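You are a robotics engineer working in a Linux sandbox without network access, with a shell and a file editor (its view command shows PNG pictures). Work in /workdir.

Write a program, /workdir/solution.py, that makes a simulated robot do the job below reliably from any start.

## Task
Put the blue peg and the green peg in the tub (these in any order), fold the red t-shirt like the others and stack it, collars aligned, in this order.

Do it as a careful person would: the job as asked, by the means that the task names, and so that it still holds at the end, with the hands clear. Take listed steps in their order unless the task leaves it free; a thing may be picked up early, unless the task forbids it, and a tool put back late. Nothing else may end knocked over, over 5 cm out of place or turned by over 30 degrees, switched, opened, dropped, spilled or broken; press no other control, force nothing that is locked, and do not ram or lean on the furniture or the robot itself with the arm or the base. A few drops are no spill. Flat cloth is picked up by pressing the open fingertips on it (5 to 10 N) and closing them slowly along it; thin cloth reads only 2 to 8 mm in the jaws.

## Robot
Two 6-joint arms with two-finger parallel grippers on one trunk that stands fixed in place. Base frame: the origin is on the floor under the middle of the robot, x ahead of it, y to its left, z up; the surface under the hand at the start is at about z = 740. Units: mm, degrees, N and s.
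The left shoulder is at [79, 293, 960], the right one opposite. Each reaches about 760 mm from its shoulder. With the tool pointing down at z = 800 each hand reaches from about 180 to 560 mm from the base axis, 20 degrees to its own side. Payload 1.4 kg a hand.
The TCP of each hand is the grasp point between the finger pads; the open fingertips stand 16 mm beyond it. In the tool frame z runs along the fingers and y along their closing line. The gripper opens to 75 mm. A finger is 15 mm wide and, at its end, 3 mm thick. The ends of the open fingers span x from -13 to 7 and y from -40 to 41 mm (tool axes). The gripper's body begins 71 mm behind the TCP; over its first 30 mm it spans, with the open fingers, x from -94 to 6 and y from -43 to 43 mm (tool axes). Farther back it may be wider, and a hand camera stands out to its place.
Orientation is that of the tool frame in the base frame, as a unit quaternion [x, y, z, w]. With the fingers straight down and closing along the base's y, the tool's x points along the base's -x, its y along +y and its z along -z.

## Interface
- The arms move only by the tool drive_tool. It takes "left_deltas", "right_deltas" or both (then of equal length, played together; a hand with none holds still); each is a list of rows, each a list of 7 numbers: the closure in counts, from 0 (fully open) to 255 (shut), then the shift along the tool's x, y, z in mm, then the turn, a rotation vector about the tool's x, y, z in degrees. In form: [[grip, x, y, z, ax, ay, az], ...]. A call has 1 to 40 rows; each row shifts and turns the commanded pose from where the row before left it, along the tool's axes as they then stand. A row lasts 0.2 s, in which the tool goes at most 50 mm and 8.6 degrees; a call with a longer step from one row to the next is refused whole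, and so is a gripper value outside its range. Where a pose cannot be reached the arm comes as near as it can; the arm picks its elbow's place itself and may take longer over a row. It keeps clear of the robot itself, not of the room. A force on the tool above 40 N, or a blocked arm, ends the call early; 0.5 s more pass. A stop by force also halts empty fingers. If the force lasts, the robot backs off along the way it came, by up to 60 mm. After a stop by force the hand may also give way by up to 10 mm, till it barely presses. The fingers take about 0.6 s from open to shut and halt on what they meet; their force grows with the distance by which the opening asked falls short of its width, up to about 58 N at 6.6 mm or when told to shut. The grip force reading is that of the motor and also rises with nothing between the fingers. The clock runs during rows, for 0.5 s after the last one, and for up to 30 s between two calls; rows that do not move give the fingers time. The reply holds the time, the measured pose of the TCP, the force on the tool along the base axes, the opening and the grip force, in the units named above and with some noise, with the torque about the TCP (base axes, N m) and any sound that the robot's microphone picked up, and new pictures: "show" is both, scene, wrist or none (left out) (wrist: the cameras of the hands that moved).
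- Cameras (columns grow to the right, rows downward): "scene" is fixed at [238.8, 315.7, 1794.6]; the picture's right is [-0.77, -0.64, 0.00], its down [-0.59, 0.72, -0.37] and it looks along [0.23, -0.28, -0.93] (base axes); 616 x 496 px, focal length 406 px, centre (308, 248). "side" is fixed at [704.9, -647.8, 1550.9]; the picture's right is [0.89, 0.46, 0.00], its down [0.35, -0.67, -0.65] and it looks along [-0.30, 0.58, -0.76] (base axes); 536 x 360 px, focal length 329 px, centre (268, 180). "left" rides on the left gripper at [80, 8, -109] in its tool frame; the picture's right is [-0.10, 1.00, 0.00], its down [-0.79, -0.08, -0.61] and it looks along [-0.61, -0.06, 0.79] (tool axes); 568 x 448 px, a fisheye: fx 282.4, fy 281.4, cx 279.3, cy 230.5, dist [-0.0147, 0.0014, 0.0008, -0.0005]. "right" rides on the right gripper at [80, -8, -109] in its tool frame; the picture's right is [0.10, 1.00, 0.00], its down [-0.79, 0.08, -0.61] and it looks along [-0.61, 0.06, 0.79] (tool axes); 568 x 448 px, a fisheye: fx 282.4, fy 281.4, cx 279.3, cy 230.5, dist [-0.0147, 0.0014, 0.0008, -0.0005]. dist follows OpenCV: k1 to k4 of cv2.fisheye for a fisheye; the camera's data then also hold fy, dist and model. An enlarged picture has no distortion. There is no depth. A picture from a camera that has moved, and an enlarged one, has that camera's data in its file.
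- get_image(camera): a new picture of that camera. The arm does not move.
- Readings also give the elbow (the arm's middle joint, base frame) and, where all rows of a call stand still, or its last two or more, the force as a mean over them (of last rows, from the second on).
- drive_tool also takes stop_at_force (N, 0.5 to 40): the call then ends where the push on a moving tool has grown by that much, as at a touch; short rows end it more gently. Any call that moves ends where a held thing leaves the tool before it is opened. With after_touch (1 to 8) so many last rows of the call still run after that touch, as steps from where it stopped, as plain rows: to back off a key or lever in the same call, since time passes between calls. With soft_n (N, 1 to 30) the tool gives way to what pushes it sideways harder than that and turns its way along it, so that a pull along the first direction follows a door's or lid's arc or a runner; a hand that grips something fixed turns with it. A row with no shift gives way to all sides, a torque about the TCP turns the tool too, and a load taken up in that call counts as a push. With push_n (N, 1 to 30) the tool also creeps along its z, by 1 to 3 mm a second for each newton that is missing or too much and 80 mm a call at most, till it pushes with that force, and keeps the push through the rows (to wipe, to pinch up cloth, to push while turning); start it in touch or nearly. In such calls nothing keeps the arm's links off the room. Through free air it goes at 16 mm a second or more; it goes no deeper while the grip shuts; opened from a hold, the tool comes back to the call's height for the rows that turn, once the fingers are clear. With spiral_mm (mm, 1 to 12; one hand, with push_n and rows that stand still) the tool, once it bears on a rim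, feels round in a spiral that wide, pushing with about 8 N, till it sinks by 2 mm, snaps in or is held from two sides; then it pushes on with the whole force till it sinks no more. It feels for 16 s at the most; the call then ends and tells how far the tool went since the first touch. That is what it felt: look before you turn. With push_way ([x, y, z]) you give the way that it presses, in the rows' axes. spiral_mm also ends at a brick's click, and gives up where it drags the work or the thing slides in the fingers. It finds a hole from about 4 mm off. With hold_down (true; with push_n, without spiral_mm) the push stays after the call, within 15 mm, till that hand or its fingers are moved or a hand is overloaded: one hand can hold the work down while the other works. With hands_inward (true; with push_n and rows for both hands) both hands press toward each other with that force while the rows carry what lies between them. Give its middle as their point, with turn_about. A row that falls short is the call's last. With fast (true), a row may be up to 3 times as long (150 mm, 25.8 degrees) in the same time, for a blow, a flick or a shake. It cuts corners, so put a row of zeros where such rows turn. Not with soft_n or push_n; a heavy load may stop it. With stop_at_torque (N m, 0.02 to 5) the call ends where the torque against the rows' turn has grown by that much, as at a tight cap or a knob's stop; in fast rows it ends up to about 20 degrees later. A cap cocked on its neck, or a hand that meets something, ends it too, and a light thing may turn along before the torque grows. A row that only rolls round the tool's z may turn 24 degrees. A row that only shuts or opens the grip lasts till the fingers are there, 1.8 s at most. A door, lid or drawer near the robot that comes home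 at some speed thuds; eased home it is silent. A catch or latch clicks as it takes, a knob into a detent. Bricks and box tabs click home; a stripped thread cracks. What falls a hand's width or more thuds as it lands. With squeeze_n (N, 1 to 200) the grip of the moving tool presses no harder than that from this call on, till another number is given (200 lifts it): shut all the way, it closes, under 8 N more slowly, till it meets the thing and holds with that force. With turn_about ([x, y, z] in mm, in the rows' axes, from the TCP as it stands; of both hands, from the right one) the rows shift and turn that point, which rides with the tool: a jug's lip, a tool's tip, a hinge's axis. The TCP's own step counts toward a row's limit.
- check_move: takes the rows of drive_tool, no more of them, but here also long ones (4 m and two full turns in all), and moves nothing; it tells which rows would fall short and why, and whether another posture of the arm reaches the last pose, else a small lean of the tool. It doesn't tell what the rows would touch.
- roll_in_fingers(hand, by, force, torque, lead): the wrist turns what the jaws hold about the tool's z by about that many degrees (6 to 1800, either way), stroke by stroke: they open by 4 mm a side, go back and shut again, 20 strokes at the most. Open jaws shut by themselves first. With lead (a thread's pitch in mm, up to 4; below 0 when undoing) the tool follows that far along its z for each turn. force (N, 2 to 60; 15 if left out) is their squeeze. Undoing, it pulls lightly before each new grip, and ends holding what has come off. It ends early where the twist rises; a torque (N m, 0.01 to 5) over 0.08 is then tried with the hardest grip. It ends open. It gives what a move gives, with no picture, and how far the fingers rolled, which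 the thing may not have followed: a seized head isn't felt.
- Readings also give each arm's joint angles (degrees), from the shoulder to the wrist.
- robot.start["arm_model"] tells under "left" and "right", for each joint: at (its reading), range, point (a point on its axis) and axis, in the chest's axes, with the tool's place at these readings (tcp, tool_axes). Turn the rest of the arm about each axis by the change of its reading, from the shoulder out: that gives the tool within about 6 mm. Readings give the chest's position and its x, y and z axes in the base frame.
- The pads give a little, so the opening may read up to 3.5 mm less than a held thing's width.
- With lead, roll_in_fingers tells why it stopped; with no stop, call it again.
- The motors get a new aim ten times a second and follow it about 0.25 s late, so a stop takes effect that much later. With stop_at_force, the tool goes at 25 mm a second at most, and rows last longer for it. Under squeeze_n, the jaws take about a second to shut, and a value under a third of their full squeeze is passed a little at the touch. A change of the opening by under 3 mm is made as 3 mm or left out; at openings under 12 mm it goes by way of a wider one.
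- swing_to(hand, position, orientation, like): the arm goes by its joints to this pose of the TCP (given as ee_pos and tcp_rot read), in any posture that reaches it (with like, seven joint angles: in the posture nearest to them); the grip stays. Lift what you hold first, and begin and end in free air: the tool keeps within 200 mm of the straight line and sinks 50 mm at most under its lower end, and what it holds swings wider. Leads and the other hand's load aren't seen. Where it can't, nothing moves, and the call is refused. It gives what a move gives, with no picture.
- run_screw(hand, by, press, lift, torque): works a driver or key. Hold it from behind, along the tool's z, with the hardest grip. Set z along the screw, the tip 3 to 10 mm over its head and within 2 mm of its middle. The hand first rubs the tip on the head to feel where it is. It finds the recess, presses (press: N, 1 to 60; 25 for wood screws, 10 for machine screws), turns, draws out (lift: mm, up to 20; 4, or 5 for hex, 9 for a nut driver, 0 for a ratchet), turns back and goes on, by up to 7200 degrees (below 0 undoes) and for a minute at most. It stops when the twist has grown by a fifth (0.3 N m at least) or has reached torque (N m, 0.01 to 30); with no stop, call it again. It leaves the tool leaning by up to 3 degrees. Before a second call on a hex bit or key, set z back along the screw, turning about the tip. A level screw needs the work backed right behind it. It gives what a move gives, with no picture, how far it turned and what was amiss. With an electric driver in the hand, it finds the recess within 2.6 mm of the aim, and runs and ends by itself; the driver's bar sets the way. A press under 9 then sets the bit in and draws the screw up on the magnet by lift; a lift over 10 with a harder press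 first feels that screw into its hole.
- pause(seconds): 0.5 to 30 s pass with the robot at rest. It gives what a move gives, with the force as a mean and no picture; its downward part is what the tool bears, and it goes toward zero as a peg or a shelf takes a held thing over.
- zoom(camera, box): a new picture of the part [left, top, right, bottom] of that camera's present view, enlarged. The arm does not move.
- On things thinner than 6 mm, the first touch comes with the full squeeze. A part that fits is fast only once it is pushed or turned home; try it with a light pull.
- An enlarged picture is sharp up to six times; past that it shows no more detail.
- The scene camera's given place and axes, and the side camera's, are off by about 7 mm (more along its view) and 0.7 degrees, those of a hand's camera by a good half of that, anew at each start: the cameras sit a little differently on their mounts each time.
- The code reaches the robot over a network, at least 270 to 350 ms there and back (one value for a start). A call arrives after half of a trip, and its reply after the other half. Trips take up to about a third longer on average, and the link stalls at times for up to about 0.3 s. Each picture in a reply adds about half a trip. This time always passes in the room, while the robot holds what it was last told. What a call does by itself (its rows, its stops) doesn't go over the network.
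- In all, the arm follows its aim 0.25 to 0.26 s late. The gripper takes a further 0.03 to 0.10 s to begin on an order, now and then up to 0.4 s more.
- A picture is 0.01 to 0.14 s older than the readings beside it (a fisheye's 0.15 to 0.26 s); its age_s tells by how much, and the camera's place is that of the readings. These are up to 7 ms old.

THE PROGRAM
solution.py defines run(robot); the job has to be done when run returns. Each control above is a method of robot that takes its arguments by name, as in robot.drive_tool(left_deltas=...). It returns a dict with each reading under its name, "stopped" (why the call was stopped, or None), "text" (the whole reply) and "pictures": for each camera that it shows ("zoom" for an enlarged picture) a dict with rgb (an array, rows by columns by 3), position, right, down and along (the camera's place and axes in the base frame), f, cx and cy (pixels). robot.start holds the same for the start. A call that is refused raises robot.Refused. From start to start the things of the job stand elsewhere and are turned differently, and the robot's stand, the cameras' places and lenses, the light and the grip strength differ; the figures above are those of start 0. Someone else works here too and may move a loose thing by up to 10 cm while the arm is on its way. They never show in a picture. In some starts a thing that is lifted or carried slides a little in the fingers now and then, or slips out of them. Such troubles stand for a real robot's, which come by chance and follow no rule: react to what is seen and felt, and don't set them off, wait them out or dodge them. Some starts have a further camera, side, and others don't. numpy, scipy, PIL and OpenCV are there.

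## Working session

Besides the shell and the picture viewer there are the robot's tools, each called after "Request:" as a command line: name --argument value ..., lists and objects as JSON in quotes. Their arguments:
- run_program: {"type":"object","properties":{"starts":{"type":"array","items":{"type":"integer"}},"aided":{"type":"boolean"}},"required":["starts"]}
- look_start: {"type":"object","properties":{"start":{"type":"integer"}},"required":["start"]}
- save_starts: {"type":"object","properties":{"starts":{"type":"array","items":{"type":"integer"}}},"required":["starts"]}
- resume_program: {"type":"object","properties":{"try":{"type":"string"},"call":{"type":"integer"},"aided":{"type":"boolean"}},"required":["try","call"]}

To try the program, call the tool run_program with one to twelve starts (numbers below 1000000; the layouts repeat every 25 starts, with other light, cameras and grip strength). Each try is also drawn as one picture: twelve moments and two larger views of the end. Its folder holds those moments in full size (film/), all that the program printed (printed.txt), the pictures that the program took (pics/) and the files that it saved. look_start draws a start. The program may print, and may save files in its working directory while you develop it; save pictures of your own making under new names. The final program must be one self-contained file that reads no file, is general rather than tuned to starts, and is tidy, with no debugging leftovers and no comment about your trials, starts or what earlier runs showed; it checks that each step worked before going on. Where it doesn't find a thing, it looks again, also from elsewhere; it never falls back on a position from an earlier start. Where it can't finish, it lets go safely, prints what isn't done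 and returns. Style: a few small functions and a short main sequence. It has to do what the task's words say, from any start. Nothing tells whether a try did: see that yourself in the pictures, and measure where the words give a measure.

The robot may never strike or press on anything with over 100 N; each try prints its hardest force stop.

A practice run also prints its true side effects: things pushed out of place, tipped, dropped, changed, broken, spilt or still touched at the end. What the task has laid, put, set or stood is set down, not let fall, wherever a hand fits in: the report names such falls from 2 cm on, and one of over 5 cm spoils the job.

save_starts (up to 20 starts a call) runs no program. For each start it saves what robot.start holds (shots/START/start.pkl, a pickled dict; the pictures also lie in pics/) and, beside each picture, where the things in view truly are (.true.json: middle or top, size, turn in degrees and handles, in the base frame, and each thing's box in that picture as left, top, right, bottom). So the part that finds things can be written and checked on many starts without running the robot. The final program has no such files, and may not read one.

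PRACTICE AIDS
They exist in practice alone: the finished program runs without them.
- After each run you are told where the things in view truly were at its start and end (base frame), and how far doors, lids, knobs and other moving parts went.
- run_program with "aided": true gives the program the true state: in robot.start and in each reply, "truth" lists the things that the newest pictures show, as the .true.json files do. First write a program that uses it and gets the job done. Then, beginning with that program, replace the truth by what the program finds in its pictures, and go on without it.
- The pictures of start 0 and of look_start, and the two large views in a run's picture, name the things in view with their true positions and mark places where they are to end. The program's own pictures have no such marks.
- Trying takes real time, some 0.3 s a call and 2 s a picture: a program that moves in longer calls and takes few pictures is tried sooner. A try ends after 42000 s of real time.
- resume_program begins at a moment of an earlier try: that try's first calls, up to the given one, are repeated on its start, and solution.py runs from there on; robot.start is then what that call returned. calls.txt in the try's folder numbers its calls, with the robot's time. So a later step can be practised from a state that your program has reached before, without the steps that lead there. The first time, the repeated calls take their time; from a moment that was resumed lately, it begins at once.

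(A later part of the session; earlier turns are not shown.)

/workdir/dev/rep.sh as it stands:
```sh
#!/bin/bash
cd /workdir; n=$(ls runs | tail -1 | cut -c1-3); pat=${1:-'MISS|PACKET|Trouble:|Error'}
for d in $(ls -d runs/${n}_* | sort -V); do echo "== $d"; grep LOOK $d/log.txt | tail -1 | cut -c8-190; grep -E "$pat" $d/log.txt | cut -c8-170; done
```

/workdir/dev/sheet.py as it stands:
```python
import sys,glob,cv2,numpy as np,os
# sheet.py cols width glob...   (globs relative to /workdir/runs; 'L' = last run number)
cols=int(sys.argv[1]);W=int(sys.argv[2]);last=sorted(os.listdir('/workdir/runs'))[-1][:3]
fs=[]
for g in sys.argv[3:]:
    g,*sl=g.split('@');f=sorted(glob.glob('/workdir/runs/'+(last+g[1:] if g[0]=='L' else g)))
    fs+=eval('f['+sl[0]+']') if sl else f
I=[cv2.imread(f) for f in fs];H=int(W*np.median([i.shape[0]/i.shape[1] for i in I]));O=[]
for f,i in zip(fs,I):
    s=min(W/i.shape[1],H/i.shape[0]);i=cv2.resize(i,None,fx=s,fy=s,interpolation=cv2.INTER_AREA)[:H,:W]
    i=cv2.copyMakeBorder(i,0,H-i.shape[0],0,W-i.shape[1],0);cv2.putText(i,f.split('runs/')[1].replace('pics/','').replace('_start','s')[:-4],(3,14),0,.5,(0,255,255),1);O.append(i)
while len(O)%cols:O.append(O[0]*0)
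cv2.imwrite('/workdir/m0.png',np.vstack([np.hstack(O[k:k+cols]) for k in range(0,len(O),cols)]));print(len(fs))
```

Request:
run_program --starts '[1,2,3,4,5,6,9,10,11,12]'

```text
start 1: the program ran to its end; ended at 257 s after 107 calls; force stops 0; side effects: none; picture: runs/014_start1/film.png
truly, at the start (base frame, mm): blue peg middle [649.0, 306.0, 747.0], turned 142.0 degrees; peg tub top [574.0, -357.0, 744.0], turned -56.0 degrees; green peg middle [241.0, 252.0, 747.0], turned -48.0 degrees; red t-shirt middle [401.0, -35.0, 742.0], its own corners (two of the hem, then the upper outer ends) [[621.0, 146.0, 742.0], [643.0, -186.0, 742.0], [303.0, -295.0, 743.0], [269.0, 209.0, 743.0]], the middle of its top edge [199.0, -49.0, 742.0], 100% lying open; black key stem middle [320.0, 745.0, 764.0], turned -90.0 degrees; brass contact rail middle [385.0, 727.0, 755.0], turned -90.0 degrees; black key stem middle [320.0, 780.0, 764.0], turned -90.0 degrees; folded yellow t-shirt middle [276.0, -421.0, 771.0], turned -91.0 degrees; black key stem middle [320.0, 815.0, 764.0], turned -90.0 degrees; folded blue t-shirt middle [287.0, -430.0, 750.0], turned -93.0 degrees
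truly, at the end (base frame, mm): blue peg middle [414.0, -3.0, 751.0], turned 98.0 degrees; peg tub top [574.0, -357.0, 744.0], turned -56.0 degrees; green peg middle [241.0, 252.0, 747.0], turned -48.0 degrees; red t-shirt middle [401.0, -35.0, 742.0], its own corners (two of the hem, then the upper outer ends) [[621.0, 146.0, 742.0], [643.0, -186.0, 742.0], [303.0, -295.0, 742.0], [269.0, 209.0, 742.0]], the middle of its top edge [199.0, -49.0, 742.0], 100% lying open; white test lead middle [262.0, -714.0, 743.0]; folded yellow t-shirt middle [276.0, -421.0, 771.0], turned -91.0 degrees; folded blue t-shirt middle [287.0, -430.0, 750.0], turned -93.0 degrees; black key stem middle [320.0, 745.0, 764.0], turned -90.0 degrees; red test lead middle [262.0, -816.0, 743.0]; black key stem middle [320.0, 780.0, 764.0], turned -90.0 degrees; white test plug middle [380.0, -690.0, 746.0], turned -90.0 degrees; white test plug middle [380.0, -738.0, 746.0], turned -90.0 degrees; brass contact rail middle [385.0, 727.0, 755.0], turned -90.0 degrees; red test plug middle [380.0, -792.0, 746.0], turned -90.0 degrees; red test plug middle [380.0, -840.0, 746.0], turned -90.0 degrees; brown test plug middle [381.0, -894.0, 746.0], turned -90.0 degrees

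start 2: the program ran to its end; ended at 211 s after 89 calls; force stops 0; side effects: none; picture: runs/014_start2/film.png
truly, at the start (base frame, mm): blue peg middle [598.0, 302.0, 747.0], turned 85.0 degrees; peg tub top [533.0, -441.0, 744.0], turned -75.0 degrees; green peg middle [237.0, 354.0, 747.0], turned -130.0 degrees; red t-shirt middle [393.0, -10.0, 742.0], its own corners (two of the hem, then the upper outer ends) [[602.0, 184.0, 742.0], [643.0, -146.0, 742.0], [310.0, -274.0, 743.0], [248.0, 226.0, 743.0]], the middle of its top edge [192.0, -35.0, 742.0], 100% lying open; folded yellow t-shirt middle [298.0, -392.0, 771.0], turned -87.0 degrees; folded blue t-shirt middle [310.0, -398.0, 750.0], turned -89.0 degrees; black key stem middle [320.0, 795.0, 764.0], turned -90.0 degrees; brass contact rail middle [385.0, 777.0, 755.0], turned -90.0 degrees; black key stem middle [320.0, 830.0, 764.0], turned -90.0 degrees; black key stem middle [320.0, 865.0, 764.0], turned -90.0 degrees; tub middle [533.0, -441.0, 765.0], turned -75.0 degrees
truly, at the end (base frame, mm): blue peg middle [529.0, -425.0, 751.0], turned -84.0 degrees; peg tub top [532.0, -439.0, 744.0], turned -76.0 degrees; green peg middle [527.0, -431.0, 766.0], turned 92.0 degrees; red t-shirt middle [394.0, -12.0, 742.0], its own corners (two of the hem, then the upper outer ends) [[599.0, 184.0, 742.0], [643.0, -146.0, 742.0], [310.0, -274.0, 742.0], [253.0, 221.0, 742.0]], the middle of its top edge [195.0, -34.0, 742.0], 100% lying open; white test lead middle [262.0, -664.0, 743.0]; red test lead middle [262.0, -766.0, 743.0]; folded yellow t-shirt middle [298.0, -392.0, 771.0], turned -87.0 degrees; folded blue t-shirt middle [310.0, -398.0, 750.0], turned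 -89.0 degrees; white test plug middle [380.0, -640.0, 746.0], turned -90.0 degrees; black key stem middle [320.0, 795.0, 764.0], turned -90.0 degrees; white test plug middle [380.0, -688.0, 746.0], turned -90.0 degrees; black key stem middle [320.0, 830.0, 764.0], turned -90.0 degrees; red test plug middle [380.0, -742.0, 746.0], turned -90.0 degrees; brass contact rail middle [385.0, 777.0, 755.0], turned -90.0 degrees; red test plug middle [380.0, -790.0, 746.0], turned -90.0 degrees; black key stem middle [320.0, 865.0, 764.0], turned -90.0 degrees

start 3: the program ran to its end; ended at 229 s after 87 calls; force stops 0; side effects: none; picture: runs/014_start3/film.png
truly, at the start (base frame, mm): blue peg middle [470.0, 269.0, 747.0], turned -137.0 degrees; peg tub top [647.0, -342.0, 744.0], turned -73.0 degrees; green peg middle [444.0, 348.0, 747.0], turned 159.0 degrees; red t-shirt middle [440.0, -22.0, 742.0], its own corners (two of the hem, then the upper outer ends) [[661.0, 158.0, 742.0], [681.0, -174.0, 742.0], [341.0, -281.0, 743.0], [309.0, 222.0, 743.0]], the middle of its top edge [238.0, -35.0, 742.0], 100% lying open; black key stem middle [370.0, 795.0, 764.0], turned -90.0 degrees; brass contact rail middle [435.0, 777.0, 755.0], turned -90.0 degrees; folded yellow t-shirt middle [355.0, -392.0, 771.0], turned -70.0 degrees; black key stem middle [370.0, 830.0, 764.0], turned -90.0 degrees; folded blue t-shirt middle [368.0, -393.0, 750.0], turned -73.0 degrees
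truly, at the end (base frame, mm): blue peg middle [404.0, 1.0, 751.0], turned -180.0 degrees; peg tub top [647.0, -342.0, 744.0], turned -73.0 degrees; green peg middle [444.0, 348.0, 747.0], turned 159.0 degrees; red t-shirt middle [440.0, -23.0, 742.0], its own corners (two of the hem, then the upper outer ends) [[657.0, 158.0, 742.0], [679.0, -174.0, 742.0], [342.0, -279.0, 742.0], [314.0, 217.0, 742.0]], the middle of its top edge [238.0, -35.0, 742.0], 100% lying open; white test lead middle [312.0, -664.0, 743.0]; red test lead middle [312.0, -766.0, 743.0]; black key stem middle [370.0, 795.0, 764.0], turned -90.0 degrees; folded yellow t-shirt middle [355.0, -392.0, 771.0], turned -70.0 degrees; white test plug middle [430.0, -640.0, 746.0], turned -90.0 degrees; white test plug middle [430.0, -688.0, 746.0], turned -90.0 degrees; folded blue t-shirt middle [368.0, -393.0, 750.0], turned -73.0 degrees; black key stem middle [370.0, 830.0, 764.0], turned -90.0 degrees; red test plug middle [430.0, -742.0, 746.0], turned -90.0 degrees; brass contact rail middle [435.0, 777.0, 755.0], turned -90.0 degrees; red test plug middle [430.0, -790.0, 746.0], turned -90.0 degrees

start 4: the program ran to its end; ended at 194 s after 84 calls; force stops 0; side effects: none; picture: runs/014_start4/film.png
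truly, at the start (base frame, mm): blue peg middle [359.0, 389.0, 747.0], turned 166.0 degrees; peg tub top [543.0, -225.0, 744.0], turned -98.0 degrees; green peg middle [628.0, 434.0, 747.0], turned 84.0 degrees; red t-shirt middle [408.0, 96.0, 742.0], its own corners (two of the hem, then the upper outer ends) [[624.0, 283.0, 742.0], [653.0, -49.0, 742.0], [316.0, -165.0, 743.0], [271.0, 338.0, 743.0]], the middle of its top edge [206.0, 78.0, 742.0], 100% lying open; black key stem middle [320.0, 895.0, 764.0], turned -90.0 degrees; brass contact rail middle [385.0, 877.0, 755.0], turned -90.0 degrees; black key stem middle [320.0, 930.0, 764.0], turned -90.0 degrees; folded yellow t-shirt middle [289.0, -352.0, 771.0], turned -80.0 degrees; tub middle [543.0, -225.0, 765.0], turned -98.0 degrees; black key stem middle [320.0, 965.0, 764.0], turned -90.0 degrees; folded blue t-shirt middle [302.0, -351.0, 750.0], turned -83.0 degrees; black key stem middle [320.0, 1000.0, 764.0], turned -90.0 degrees
truly, at the end (base frame, mm): blue peg middle [547.0, -231.0, 751.0], turned 82.0 degrees; peg tub top [543.0, -225.0, 744.0], turned -98.0 degrees; green peg middle [547.0, -228.0, 766.0], turned 81.0 degrees; red t-shirt middle [408.0, 96.0, 742.0], its own corners (two of the hem, then the upper outer ends) [[624.0, 283.0, 742.0], [653.0, -49.0, 742.0], [316.0, -165.0, 742.0], [271.0, 338.0, 742.0]], the middle of its top edge [206.0, 78.0, 742.0], 100% lying open; white test lead middle [262.0, -564.0, 743.0]; red test lead middle [262.0, -666.0, 743.0]; white test plug middle [380.0, -588.0, 746.0], turned -90.0 degrees; red test plug middle [380.0, -642.0, 746.0], turned -90.0 degrees; white test plug middle [380.0, -540.0, 746.0], turned -90.0 degrees; red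 test plug middle [380.0, -690.0, 746.0], turned -90.0 degrees; folded yellow t-shirt middle [289.0, -352.0, 771.0], turned -80.0 degrees; folded blue t-shirt middle [302.0, -351.0, 750.0], turned -83.0 degrees; brown test plug middle [381.0, -744.0, 746.0], turned -90.0 degrees

start 5: the program ran to its end; ended at 195 s after 80 calls; force stops 0; side effects: none; picture: runs/014_start5/film.png
truly, at the start (base frame, mm): blue peg middle [537.0, 463.0, 747.0], turned 66.0 degrees; peg tub top [570.0, -248.0, 744.0], turned -79.0 degrees; green peg middle [317.0, 401.0, 747.0], turned 105.0 degrees; red t-shirt middle [399.0, 103.0, 742.0], its own corners (two of the hem, then the upper outer ends) [[618.0, 285.0, 742.0], [641.0, -47.0, 742.0], [302.0, -157.0, 743.0], [267.0, 346.0, 743.0]], the middle of its top edge [197.0, 88.0, 742.0], 100% lying open; folded yellow t-shirt middle [272.0, -333.0, 771.0], turned -92.0 degrees; folded blue t-shirt middle [282.0, -344.0, 750.0], turned -95.0 degrees; tub middle [570.0, -248.0, 765.0], turned -79.0 degrees
truly, at the end (base frame, mm): blue peg middle [429.0, -496.0, 751.0], turned -122.0 degrees; peg tub top [423.0, -481.0, 744.0], turned -98.0 degrees; green peg middle [414.0, -476.0, 751.0], turned -108.0 degrees; red t-shirt middle [399.0, 103.0, 742.0], its own corners (two of the hem, then the upper outer ends) [[618.0, 285.0, 742.0], [641.0, -47.0, 742.0], [302.0, -157.0, 742.0], [267.0, 346.0, 742.0]], the middle of its top edge [197.0, 88.0, 742.0], 100% lying open; white test lead middle [262.0, -564.0, 743.0]; red test lead middle [262.0, -666.0, 743.0]; white test plug middle [380.0, -588.0, 746.0], turned -90.0 degrees; red test plug middle [380.0, -642.0, 746.0], turned -90.0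 degrees; white test plug middle [380.0, -544.0, 746.0], turned -93.0 degrees; red test plug middle [380.0, -690.0, 746.0], turned -90.0 degrees; folded yellow t-shirt middle [272.0, -333.0, 771.0], turned -92.0 degrees; folded blue t-shirt middle [282.0, -344.0, 750.0], turned -95.0 degrees; brown test plug middle [381.0, -744.0, 746.0], turned -90.0 degrees; tub middle [423.0, -481.0, 765.0], turned -98.0 degrees; black key stem middle [320.0, 895.0, 764.0], turned -90.0 degrees; brass contact rail middle [385.0, 877.0, 755.0], turned -90.0 degrees

start 6: the program ran to its end; ended at 217 s after 86 calls; force stops 0; side effects: none; picture: runs/014_start6/film.png
truly, at the start (base frame, mm): blue peg middle [425.0, 323.0, 747.0], turned -173.0 degrees; peg tub top [632.0, -323.0, 744.0], turned -61.0 degrees; green peg middle [512.0, 251.0, 747.0], turned 17.0 degrees; red t-shirt middle [476.0, 21.0, 742.0], its own corners (two of the hem, then the upper outer ends) [[703.0, 193.0, 742.0], [711.0, -140.0, 742.0], [367.0, -234.0, 743.0], [355.0, 270.0, 743.0]], the middle of its top edge [273.0, 16.0, 742.0], 100% lying open; black key stem middle [370.0, 795.0, 764.0], turned -90.0 degrees; brass contact rail middle [435.0, 777.0, 755.0], turned -90.0 degrees; black key stem middle [370.0, 830.0, 764.0], turned -90.0 degrees
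truly, at the end (base frame, mm): blue peg middle [410.0, -2.0, 751.0], turned 132.0 degrees; peg tub top [632.0, -323.0, 744.0], turned -61.0 degrees; green peg middle [512.0, 251.0, 747.0], turned 17.0 degrees; red t-shirt middle [476.0, 21.0, 742.0], its own corners (two of the hem, then the upper outer ends) [[703.0, 193.0, 742.0], [711.0, -140.0, 742.0], [367.0, -234.0, 742.0], [355.0, 270.0, 742.0]], the middle of its top edge [273.0, 16.0, 742.0], 100% lying open; white test lead middle [312.0, -664.0, 743.0]; red test lead middle [312.0, -766.0, 743.0]; folded yellow t-shirt middle [347.0, -464.0, 771.0], turned -110.0 degrees; folded blue t-shirt middle [353.0, -472.0, 750.0], turned -113.0 degrees; black key stem middle [370.0, 795.0, 764.0], turned -90.0 degrees; white test plug middle [430.0, -640.0, 746.0], turned -90.0 degrees; white test plug middle [430.0, -688.0, 746.0], turned -90.0 degrees; red test plug middle [430.0, -742.0, 746.0], turned -90.0 degrees; brass contact rail middle [435.0, 777.0, 755.0], turned -90.0 degrees; red test plug middle [430.0, -790.0, 746.0], turned -90.0 degrees

start 9: the program ran to its end; ended at 187 s after 78 calls; force stops 0; side effects: none; picture: runs/014_start9/film.png
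truly, at the start (base frame, mm): blue peg middle [570.0, 273.0, 747.0], turned -163.0 degrees; peg tub top [615.0, -415.0, 744.0], turned -60.0 degrees; green peg middle [419.0, 371.0, 747.0], turned 84.0 degrees; red t-shirt middle [446.0, 11.0, 742.0], its own corners (two of the hem, then the upper outer ends) [[680.0, 174.0, 742.0], [675.0, -159.0, 742.0], [327.0, -239.0, 743.0], [335.0, 265.0, 743.0]], the middle of its top edge [243.0, 14.0, 742.0], 100% lying open; black key stem middle [370.0, 795.0, 764.0], turned -90.0 degrees; brass contact rail middle [435.0, 777.0, 755.0], turned -90.0 degrees; black key stem middle [370.0, 830.0, 764.0], turned -90.0 degrees; black key stem middle [370.0, 865.0, 764.0], turned -90.0 degrees; black key stem middle [370.0, 900.0, 764.0], turned -90.0 degrees; folded yellow t-shirt middle [311.0, -453.0, 771.0], turned -92.0 degrees
truly, at the end (base frame, mm): blue peg middle [390.0, -4.0, 751.0], turned 156.0 degrees; peg tub top [615.0, -415.0, 744.0], turned -60.0 degrees; green peg middle [419.0, 371.0, 747.0], turned 84.0 degrees; red t-shirt middle [446.0, 11.0, 742.0], its own corners (two of the hem, then the upper outer ends) [[680.0, 174.0, 742.0], [675.0, -159.0, 742.0], [327.0, -239.0, 742.0], [335.0, 265.0, 742.0]], the middle of its top edge [243.0, 14.0, 742.0], 100% lying open; white test lead middle [312.0, -664.0, 743.0]; folded yellow t-shirt middle [311.0, -453.0, 771.0], turned -92.0 degrees; folded blue t-shirt middle [322.0, -463.0, 750.0], turned -94.0 degrees; red test lead middle [312.0, -766.0, 743.0]; black key stem middle [370.0, 795.0, 764.0], turned -90.0 degrees; white test plug middle [430.0, -640.0, 746.0], turned -90.0 degrees; white test plug middle [430.0, -688.0, 746.0], turned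 -90.0 degrees; black key stem middle [370.0, 830.0, 764.0], turned -90.0 degrees; red test plug middle [430.0, -742.0, 746.0], turned -90.0 degrees; black key stem middle [370.0, 865.0, 764.0], turned -90.0 degrees; brass contact rail middle [435.0, 777.0, 755.0], turned -90.0 degrees; red test plug middle [430.0, -790.0, 746.0], turned -90.0 degrees

start 10: the program ran to its end; ended at 267 s after 114 calls; force stops 0; side effects: none; picture: runs/014_start10/film.png
truly, at the start (base frame, mm): blue peg middle [411.0, 264.0, 747.0], turned 144.0 degrees; peg tub top [611.0, -296.0, 744.0], turned -98.0 degrees; green peg middle [559.0, 330.0, 747.0], turned 132.0 degrees; red t-shirt middle [453.0, 11.0, 742.0], its own corners (two of the hem, then the upper outer ends) [[663.0, 204.0, 742.0], [702.0, -127.0, 742.0], [368.0, -253.0, 743.0], [309.0, 249.0, 743.0]], the middle of its top edge [252.0, -12.0, 742.0], 100% lying open; black key stem middle [370.0, 795.0, 764.0], turned -90.0 degrees; brass contact rail middle [435.0, 777.0, 755.0], turned -90.0 degrees; black key stem middle [370.0, 830.0, 764.0], turned -90.0 degrees; black key stem middle [370.0, 865.0, 764.0], turned -90.0 degrees; black key stem middle [370.0, 900.0, 764.0], turned -90.0 degrees; folded yellow t-shirt middle [342.0, -431.0, 771.0], turned -84.0 degrees; folded blue t-shirt middle [356.0, -434.0, 750.0], turned -86.0 degrees
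truly, at the end (base frame, mm): blue peg middle [401.0, 11.0, 751.0], turned 101.0 degrees; peg tub top [611.0, -296.0, 744.0], turned -98.0 degrees; green peg middle [559.0, 330.0, 747.0], turned 132.0 degrees; red t-shirt middle [453.0, 11.0, 742.0], its own corners (two of the hem, then the upper outer ends) [[663.0, 204.0, 742.0], [702.0, -127.0, 742.0], [368.0, -252.0, 742.0], [309.0, 248.0, 742.0]], the middle of its top edge [253.0, -12.0, 742.0], 100% lying open; white test lead middle [312.0, -664.0, 743.0]; red test lead middle [312.0, -766.0, 743.0]; folded yellow t-shirt middle [342.0, -431.0, 771.0], turned -84.0 degrees; folded blue t-shirt middle [356.0, -434.0, 750.0], turned -86.0 degrees; white test plug middle [430.0, -640.0, 746.0], turned -90.0 degrees; black key stem middle [370.0, 795.0, 764.0], turned -90.0 degrees; white test plug middle [430.0, -688.0, 746.0], turned -90.0 degrees; red test plug middle [430.0, -742.0, 746.0], turned -90.0 degrees; red test plug middle [430.0, -790.0, 746.0], turned -90.0 degrees; brass contact rail middle [435.0, 777.0, 755.0], turned -90.0 degrees

start 11: the program ran to its end; ended at 224 s after 87 calls; force stops 0; side effects: none; picture: runs/014_start11/film.png
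truly, at the start (base frame, mm): blue peg middle [496.0, 265.0, 747.0], turned 33.0 degrees; peg tub top [700.0, -394.0, 744.0], turned -102.0 degrees; green peg middle [516.0, 401.0, 747.0], turned 175.0 degrees; red t-shirt middle [473.0, 36.0, 742.0], its own corners (two of the hem, then the upper outer ends) [[696.0, 214.0, 742.0], [713.0, -119.0, 742.0], [371.0, -222.0, 743.0], [345.0, 282.0, 743.0]], the middle of its top edge [270.0, 25.0, 742.0], 100% lying open; black key stem middle [370.0, 795.0, 764.0], turned -90.0 degrees; brass contact rail middle [435.0, 777.0, 755.0], turned -90.0 degrees; black key stem middle [370.0, 830.0, 764.0], turned -90.0 degrees; black key stem middle [370.0, 865.0, 764.0], turned -90.0 degrees; folded yellow t-shirt middle [327.0, -391.0, 771.0], turned -79.0 degrees; folded blue t-shirt middle [340.0, -390.0, 750.0], turned -82.0 degrees; black key stem middle [370.0, 900.0, 764.0], turned -90.0 degrees
truly, at the end (base frame, mm): blue peg middle [410.0, 9.0, 751.0], turned 2.0 degrees; peg tub top [700.0, -394.0, 744.0], turned -102.0 degrees; green peg middle [516.0, 401.0, 747.0], turned 175.0 degrees; red t-shirt middle [473.0, 36.0, 742.0], its own corners (two of the hem, then the upper outer ends) [[696.0, 214.0, 742.0], [713.0, -119.0, 742.0], [371.0, -222.0, 742.0], [345.0, 282.0, 742.0]], the middle of its top edge [270.0, 25.0, 742.0], 100% lying open; white test lead middle [312.0, -664.0, 743.0]; red test lead middle [312.0, -766.0, 743.0]; folded yellow t-shirt middle [327.0, -391.0, 771.0], turned -79.0 degrees; folded blue t-shirt middle [340.0, -390.0, 750.0], turned -82.0 degrees; black key stem middle [370.0, 795.0, 764.0], turned -90.0 degrees; white test plug middle [430.0, -640.0, 746.0], turned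 -90.0 degrees; black key stem middle [370.0, 830.0, 764.0], turned -90.0 degrees; white test plug middle [430.0, -688.0, 746.0], turned -90.0 degrees; red test plug middle [430.0, -742.0, 746.0], turned -90.0 degrees; brass contact rail middle [435.0, 777.0, 755.0], turned -90.0 degrees; red test plug middle [430.0, -790.0, 746.0], turned -90.0 degrees

start 12: the program ran to its end; ended at 201 s after 84 calls; force stops 0; side effects: none; picture: runs/014_start12/film.png
truly, at the start (base frame, mm): blue peg middle [476.0, 258.0, 747.0], turned -121.0 degrees; peg tub top [635.0, -388.0, 744.0], turned -109.0 degrees; green peg middle [372.0, 262.0, 747.0], turned 29.0 degrees; red t-shirt middle [386.0, -73.0, 742.0], its own corners (two of the hem, then the upper outer ends) [[616.0, 95.0, 742.0], [619.0, -237.0, 742.0], [273.0, -326.0, 743.0], [269.0, 178.0, 743.0]], the middle of its top edge [183.0, -75.0, 742.0], 100% lying open; brass contact rail middle [385.0, 727.0, 755.0], turned -90.0 degrees; black key stem middle [320.0, 745.0, 764.0], turned -90.0 degrees; black key stem middle [320.0, 780.0, 764.0], turned -90.0 degrees; black key stem middle [320.0, 815.0, 764.0], turned -90.0 degrees; black key stem middle [320.0, 850.0, 764.0], turned -90.0 degrees; folded yellow t-shirt middle [290.0, -488.0, 771.0], turned -67.0 degrees; folded blue t-shirt middle [302.0, -491.0, 750.0], turned -70.0 degrees
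truly, at the end (base frame, mm): blue peg middle [645.0, -381.0, 751.0], turned 69.0 degrees; peg tub top [635.0, -388.0, 744.0], turned -109.0 degrees; green peg middle [626.0, -376.0, 751.0], turned -104.0 degrees; red t-shirt middle [386.0, -73.0, 742.0], its own corners (two of the hem, then the upper outer ends) [[611.0, 96.0, 742.0], [615.0, -234.0, 742.0], [275.0, -325.0, 742.0], [281.0, 175.0, 741.0]], the middle of its top edge [184.0, -73.0, 742.0], 100% lying open; folded yellow t-shirt middle [290.0, -488.0, 771.0], turned -67.0 degrees; white test lead middle [262.0, -714.0, 743.0]; folded blue t-shirt middle [302.0, -491.0, 750.0], turned -70.0 degrees; black key stem middle [320.0, 745.0, 764.0], turned -90.0 degrees; red test lead middle [262.0, -816.0, 743.0]; white test plug middle [380.0, -690.0, 746.0], turned -90.0 degrees; brass contact rail middle [385.0, 727.0, 755.0], turned -90.0 degrees; white test plug middle [380.0, -738.0, 746.0], turned -90.0 degrees; red test plug middle [380.0, -792.0, 746.0], turned -90.0 degrees; red test plug middle [380.0, -840.0, 746.0], turned -90.0 degrees
```

```bash
cd /workdir/dev && ./rep.sh 'fit|TROUBLE|in tub|PILE|FAILED|Error|TUB' | cut -c1-130
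```

```text
== runs/014_start1
 fit 0.7169038465428129
 TROUBLE stopped in row 7 (left hand): the held thing left the tool; the commanded pose is now the measured one
 TROUBLE the right hand cannot reach [ 569. -352.  845.]
 TROUBLE the right hand cannot reach [ 569. -354.  845.]
 TROUBLE the right hand cannot reach [ 569. -352.  845.]
 TROUBLE the right hand cannot reach [ 569. -352.  845.]
 FAILED Traceback (most recent call last):
w_peg(rig,'blue',TUB_FLOOR); stow_peg(rig,'green',TUB_FLOOR+12)
== runs/014_start2
 fit 0.7094112520387241
 TUB [ 524. -448.] -78 was [ 530. -448.] -75 tip [ 532.7 -440.7  749. ] [ 0.  0. -1.]
 TROUBLE the right hand cannot reach [ 529. -441.  880.]
 TUB [ 522. -442.] -78 was [ 530. -446.] -75 tip [ 533.  -443.6  761. ] [ 0.  0. -1.]
 TROUBLE the right hand cannot reach [ 529. -442.  880.]
 PILE [ 286.  -394.8] 3.7 [220.6 180. ]
 PILE [ 288.2 -396.3] 3.5 [220.1 180.9]
== runs/014_start3
 fit 0.5067992439986007
 TROUBLE the right hand cannot reach [ 645. -318.  843.]
 TROUBLE the right hand cannot reach [ 645. -318.  843.]
 TROUBLE the right hand cannot reach [ 645. -318.  843.]
 TROUBLE the right hand cannot reach [ 645. -318.  843.]
 TROUBLE the right hand cannot reach [ 645. -318.  843.]
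 FAILED Traceback (most recent call last):
w_peg(rig,'blue',TUB_FLOOR); stow_peg(rig,'green',TUB_FLOOR+12)
== runs/014_start4
 fit 0.4948219198287957
 TUB [ 534. -230.] -99 was [ 530. -224.] -99 tip [ 529.3 -228.5  749. ] [ 0.  0. -1.]
 TROUBLE the right hand cannot reach [ 529. -229.  910.]
 TUB [ 534. -230.] -99 was [ 530. -224.] -99 tip [ 530. -224.  761.] [ 0.  0. -1.]
 TROUBLE the right hand cannot reach [ 530. -224.  910.]
 PILE [ 267.9 -349.5] 9.9 [220.5 180.4]
 PILE [ 270.5 -351.5] 10.5 [220.3 179.7]
== runs/014_start5
 fit 0.6449638182650785
 TUB [ 574. -240.] -78 was [ 574. -240.] -78 tip [ 574.6 -232.9  749.7] [ 0.  0. -1.]
 TROUBLE the right hand cannot reach [ 583. -233.  820.]
 TUB [ 432. -472.] -96 was [ 432. -474.] -99 tip [ 432. -474.  761.] [ 0.  0. -1.]
 in tub 1126
 PILE [ 263.8 -325.7] 0.5 [243.9 180.7]
 PILE [ 274.4 -326.2] 0.9 [222.9 180.5]
== runs/014_start6
 fit 0.40178441405572574
 TROUBLE the peg is not in the jaws
 TROUBLE the right hand cannot reach [ 642. -315.  845.]
 TROUBLE the right hand cannot reach [ 642. -315.  845.]
 TROUBLE the right hand cannot reach [ 642. -315.  845.]
 TROUBLE the right hand cannot reach [ 642. -315.  845.]
 FAILED Traceback (most recent call last):
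w_peg(rig,'blue',TUB_FLOOR); stow_peg(rig,'green',TUB_FLOOR+12)
== runs/014_start9
 fit 0.549905270208187
 TROUBLE the right hand cannot reach [ 631. -412.  845.]
 TROUBLE the right hand cannot reach [ 631. -412.  845.]
 TROUBLE the blue peg is not where it was seen
 TROUBLE the blue peg is not where it was seen
 TROUBLE the blue peg is not where it was seen
 FAILED Traceback (most recent call last):
w_peg(rig,'blue',TUB_FLOOR); stow_peg(rig,'green',TUB_FLOOR+12)
== runs/014_start10
 fit 0.48065430182532876
 TROUBLE the right hand cannot reach [ 617. -313.  845.]
 TROUBLE the right hand cannot reach [ 617. -313.  845.]
 TROUBLE the right hand cannot reach [ 617. -313.  845.]
 TROUBLE the right hand cannot reach [ 617. -313.  845.]
 TROUBLE the right hand cannot reach [ 617. -313.  845.]
 FAILED Traceback (most recent call last):
w_peg(rig,'blue',TUB_FLOOR); stow_peg(rig,'green',TUB_FLOOR+12)
== runs/014_start11
 fit 0.7238832501746167
 TROUBLE the right hand cannot reach [ 696. -384.  844.]
 TROUBLE the right hand cannot reach [ 696. -384.  844.]
 TROUBLE the right hand cannot reach [ 696. -384.  844.]
 TROUBLE the right hand cannot reach [ 696. -384.  844.]
 TROUBLE the right hand cannot reach [ 696. -384.  844.]
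 FAILED Traceback (most recent call last):
w_peg(rig,'blue',TUB_FLOOR); stow_peg(rig,'green',TUB_FLOOR+12)
== runs/014_start12
 fit 0.5215830154624395
 TUB [ 624. -388.] -108 was [ 622. -390.] -111 tip [ 632.2 -383.4  753.8] [ 0.2 -0.  -1. ]
 TROUBLE the right hand cannot reach [ 632. -380.  850.]
 TUB [ 624. -386.] -111 was [ 622. -390.] -111 tip [ 629.1 -387.6  765.8] [ 0.2 -0.  -1. ]
 TROUBLE the right hand cannot reach [ 624. -385.  879.]
 PILE [ 277.1 -485.6] 23.9 [222.  182.3]
 PILE [ 280.3 -485.9] 24.2 [221. 183.]
```

```bash
cd /workdir/dev && for s in 1 6; do grep -B9 -m1 TROUBLE ../runs/014_start$s/log.txt | cut -c8-170; done; grep -E "peg " ../runs/014_start9/log.txt | cut -c8-120; grep -hE "shut|open|lift|lower|down" ../runs/014_start12/log.txt | cut -c8-140; python3 sheet.py 5 384 'L_start1/pics/*left.png@7:12' 'L_start6/pics/*left.png@7:12' 'L_start9/pics/*right.png@-3:' 'L_start12/pics/*right.png@-14:-2'
```

```text
 fit 0.7169038465428129
 tub 0.63303846
   53.9  l goal [608.3 305.5 818.8] off [ 1.9  2.5 -0.6] rot [-0.2 -0.5 -0. ] F [-8.9  1.2 -0.6] w 50.2 
 peg blue [644.8 302.2] -37 was [640.1 305.8] 142
   56.0 down l goal [644.8 302.2 759.8] off [-1.5  1.9  2.5] rot [-0.  -0.1 -0.6] F [-11.4   1.7   0.6] w 50.2 
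   59.2 shut l goal [646.3 300.4 745.9] off [9.6 1.5 7.8] rot [-1.1 -1.6 -0.4] F [-5.2  0.2  1.8] w 16.1 
   61.0 lift l goal [644.8 302.2 820. ] off [-2.6  0.3 -8.7] rot [ 0.2  0.2 -0.3] F [-0.5 -0.9 -2.4] w 15.8 
 TEXT ['stopped in row 7 (left hand): the held thing left the tool; the commanded pose is now the measured one']
   64.0  l goal [521.  150.3 814.8] off [0. 0. 0.] rot [0. 0. 0.] F [-0.1 -0.1  0.2] w 0.0 stopped in row 7 (left hand): the held thing left the tool; the commande
 TROUBLE stopped in row 7 (left hand): the held thing left the tool; the commanded pose is now the measured one
   38.1  r goal [320.3 -50.5 830. ] off [-1.8 -0.7 -0.5] rot [-0.4  0.4 -0.2] F [ 3.1  3.8 -1. ] w 74.9 
   40.9  r goal [ 372.  -149.6  880. ] off [ 0.6  0.2 -1.3] rot [-0.   0.5  0. ] F [-0.7  0.3 -2.9] w 74.9 
 fit 0.40178441405572574
 tub 0.6958002
   51.0  l goal [423.7 325.7 825. ] off [ 2.5 -1.5 -0.6] rot [ 0.2 -0.1  0.1] F [ 0.9 -0.1  2.6] w 50.2 
 peg blue [426.4 325.1] 7 was [423.7 325.7] -173
   52.9 down l goal [426.4 325.1 751. ] off [ 0.2 -0.7 -0.4] rot [ 0.1 -0.3 -0.1] F [0.3 0.6 2.3] w 50.2 
   58.1 shut l goal [426.2 325.8 743.4] off [ 3.5 -1.1 -1.3] rot [ 0.2 -0.8 -0. ] F [-1.4 -0.4  1.3] w 0.0 
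   59.9 lift l goal [426.4 325.1 820. ] off [ 1.7 -0.6 -2.6] rot [ 0.1  0.  -0.1] F [-0.2 -1.  -2.4] w 0.0 
 TROUBLE the peg is not in the jaws
 peg blue [584.4 273.2] 18 was [578.7 270.9] -163
 peg blue [397.7  -2.2] -21 was [393.6   1.5] 159
 peg blue [401.2  -4.2] -23 was [395.4  -0.3] 157
 peg blue [ 376.3 -394.2] -5 was [395.4  -4. ] 155
 TROUBLE the blue peg is not where it was seen
 peg blue [ 376.  -396.9] -6 was [395.4  -4. ] 155
 TROUBLE the blue peg is not where it was seen
 peg blue [ 379.1 -394.6] -5 was [395.4  -4. ] 155
 TROUBLE the blue peg is not where it was seen
se Trouble(f"the {colour} peg is not in the tub")
th>.Trouble: the blue peg is not in the tub
   56.8 down l goal [467.3 259.6 751. ] off [ 1.8 -2.1  0.4] rot [ 0.3 -0.3  0.3] F [0.2 0.5 3.7] w 49.3 
   61.7 shut l goal [465.5 261.7 742.6] off [ 1.8 -2.7 -1.7] rot [ 0.4 -0.4  0.1] F [ 1.1 -0.9  3.6] w 18.9 
   63.6 lift l goal [467.3 259.6 820. ] off [ 1.3 -0.3 -0.5] rot [-0.1 -0.1  0.2] F [ 0.2 -0.5 -2.6] w 18.9 
   68.7 lower l goal [400.   0. 760.] off [-1.6 -0.1  1.5] rot [0.2 0.  0.5] F [ 0.  -0.1  1.9] w 18.9 
   71.5 open l goal [401.6   0.1 746.5] off [ 3.4 -3.8  1.2] rot [ 1.  -0.6  0.2] F [-7.1  4.4  0.6] w 33.9 
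   88.3 down r goal [408.7  -4.7 757. ] off [0.  3.7 3. ] rot [-0.3 -0.8 -0.5] F [-0.3  1.4  2.1] w 50.2 
   93.4 shut r goal [408.6  -8.4 746. ] off [-0.   2.1 -1.5] rot [-0.4 -0.7 -0.5] F [-0.5  1.1  3. ] w 19.1 
   95.4 lift r goal [408.7  -4.7 820. ] off [ 1.  -1.1 -5.3] rot [-0.1  0.3  0.3] F [-0.2 -1.9 -2.5] w 19.1 
  103.7 lower r goal [ 634.2 -381.4  765.8] off [-1.6 -1.9 -4.3] rot [ 0.8 -0.3  0.5] F [-5.7  2.   1.9] w 19.1 
  106.3 open r goal [ 635.7 -379.4  758.2] off [-0.7 -1.7 -6.8] rot [ 0.5 -0.   0.3] F [-8.1  2.2  0.9] w 34.1 
  128.2 down l goal [363.9 263.1 751. ] off [-0.7 -1.7 -1.6] rot [-0.1  0.1 -0.1] F [ 0.5 -0.5  1.7] w 50.6 
  133.3 shut l goal [364.6 264.7 744.6] off [ 0.5 -0.6 -1.9] rot [ 0.2 -0.4  0.5] F [ 1.9 -1.   4.6] w 16.5 
  135.2 lift l goal [363.9 263.1 820. ] off [ 3.1 -0.   1.4] rot [ 0.2 -0.3 -0.1] F [-0.9  0.4 -2.5] w 16.5 
  140.3 lower l goal [400.   0. 760.] off [ 0.2 -1.4  1.6] rot [ 0.3 -0.2  0.4] F [-0.5 -0.3  1.2] w 16.5 
  143.2 open l goal [399.8   1.4 746.4] off [ 2.3 -3.3  1.4] rot [ 0.6 -0.6  0.2] F [0.4 0.  1.8] w 34.5 
  160.3 down r goal [403.9  -2.  757. ] off [1.7 2.9 2.7] rot [-0.5 -0.4 -0.5] F [0.5 0.8 2.3] w 51.0 
  165.4 shut r goal [402.2  -4.9 746.3] off [ 3.1  1.7 -1.1] rot [-0.3 -0.5 -0.2] F [0.9 1.3 2.2] w 16.5 
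  167.5 lift r goal [403.9  -2.  820. ] off [ 1.  -0.5 -2.7] rot [ 0.3  0.2 -0.3] F [-0.4 -1.  -2. ] w 16.5 
  174.6 lower r goal [ 631.1 -383.6  777.8] off [ 1.4 -1.5  0.9] rot [-0.1  0.   0.6] F [-3.7  0.9  1.2] w 16.5 
  177.4 open r goal [ 629.7 -382.1  765. ] off [ 2.6 -1.9  0.1] rot [-0.5  0.   0.2] F [ 4.1 -1.8 -0.6] w 34.5 
25
```

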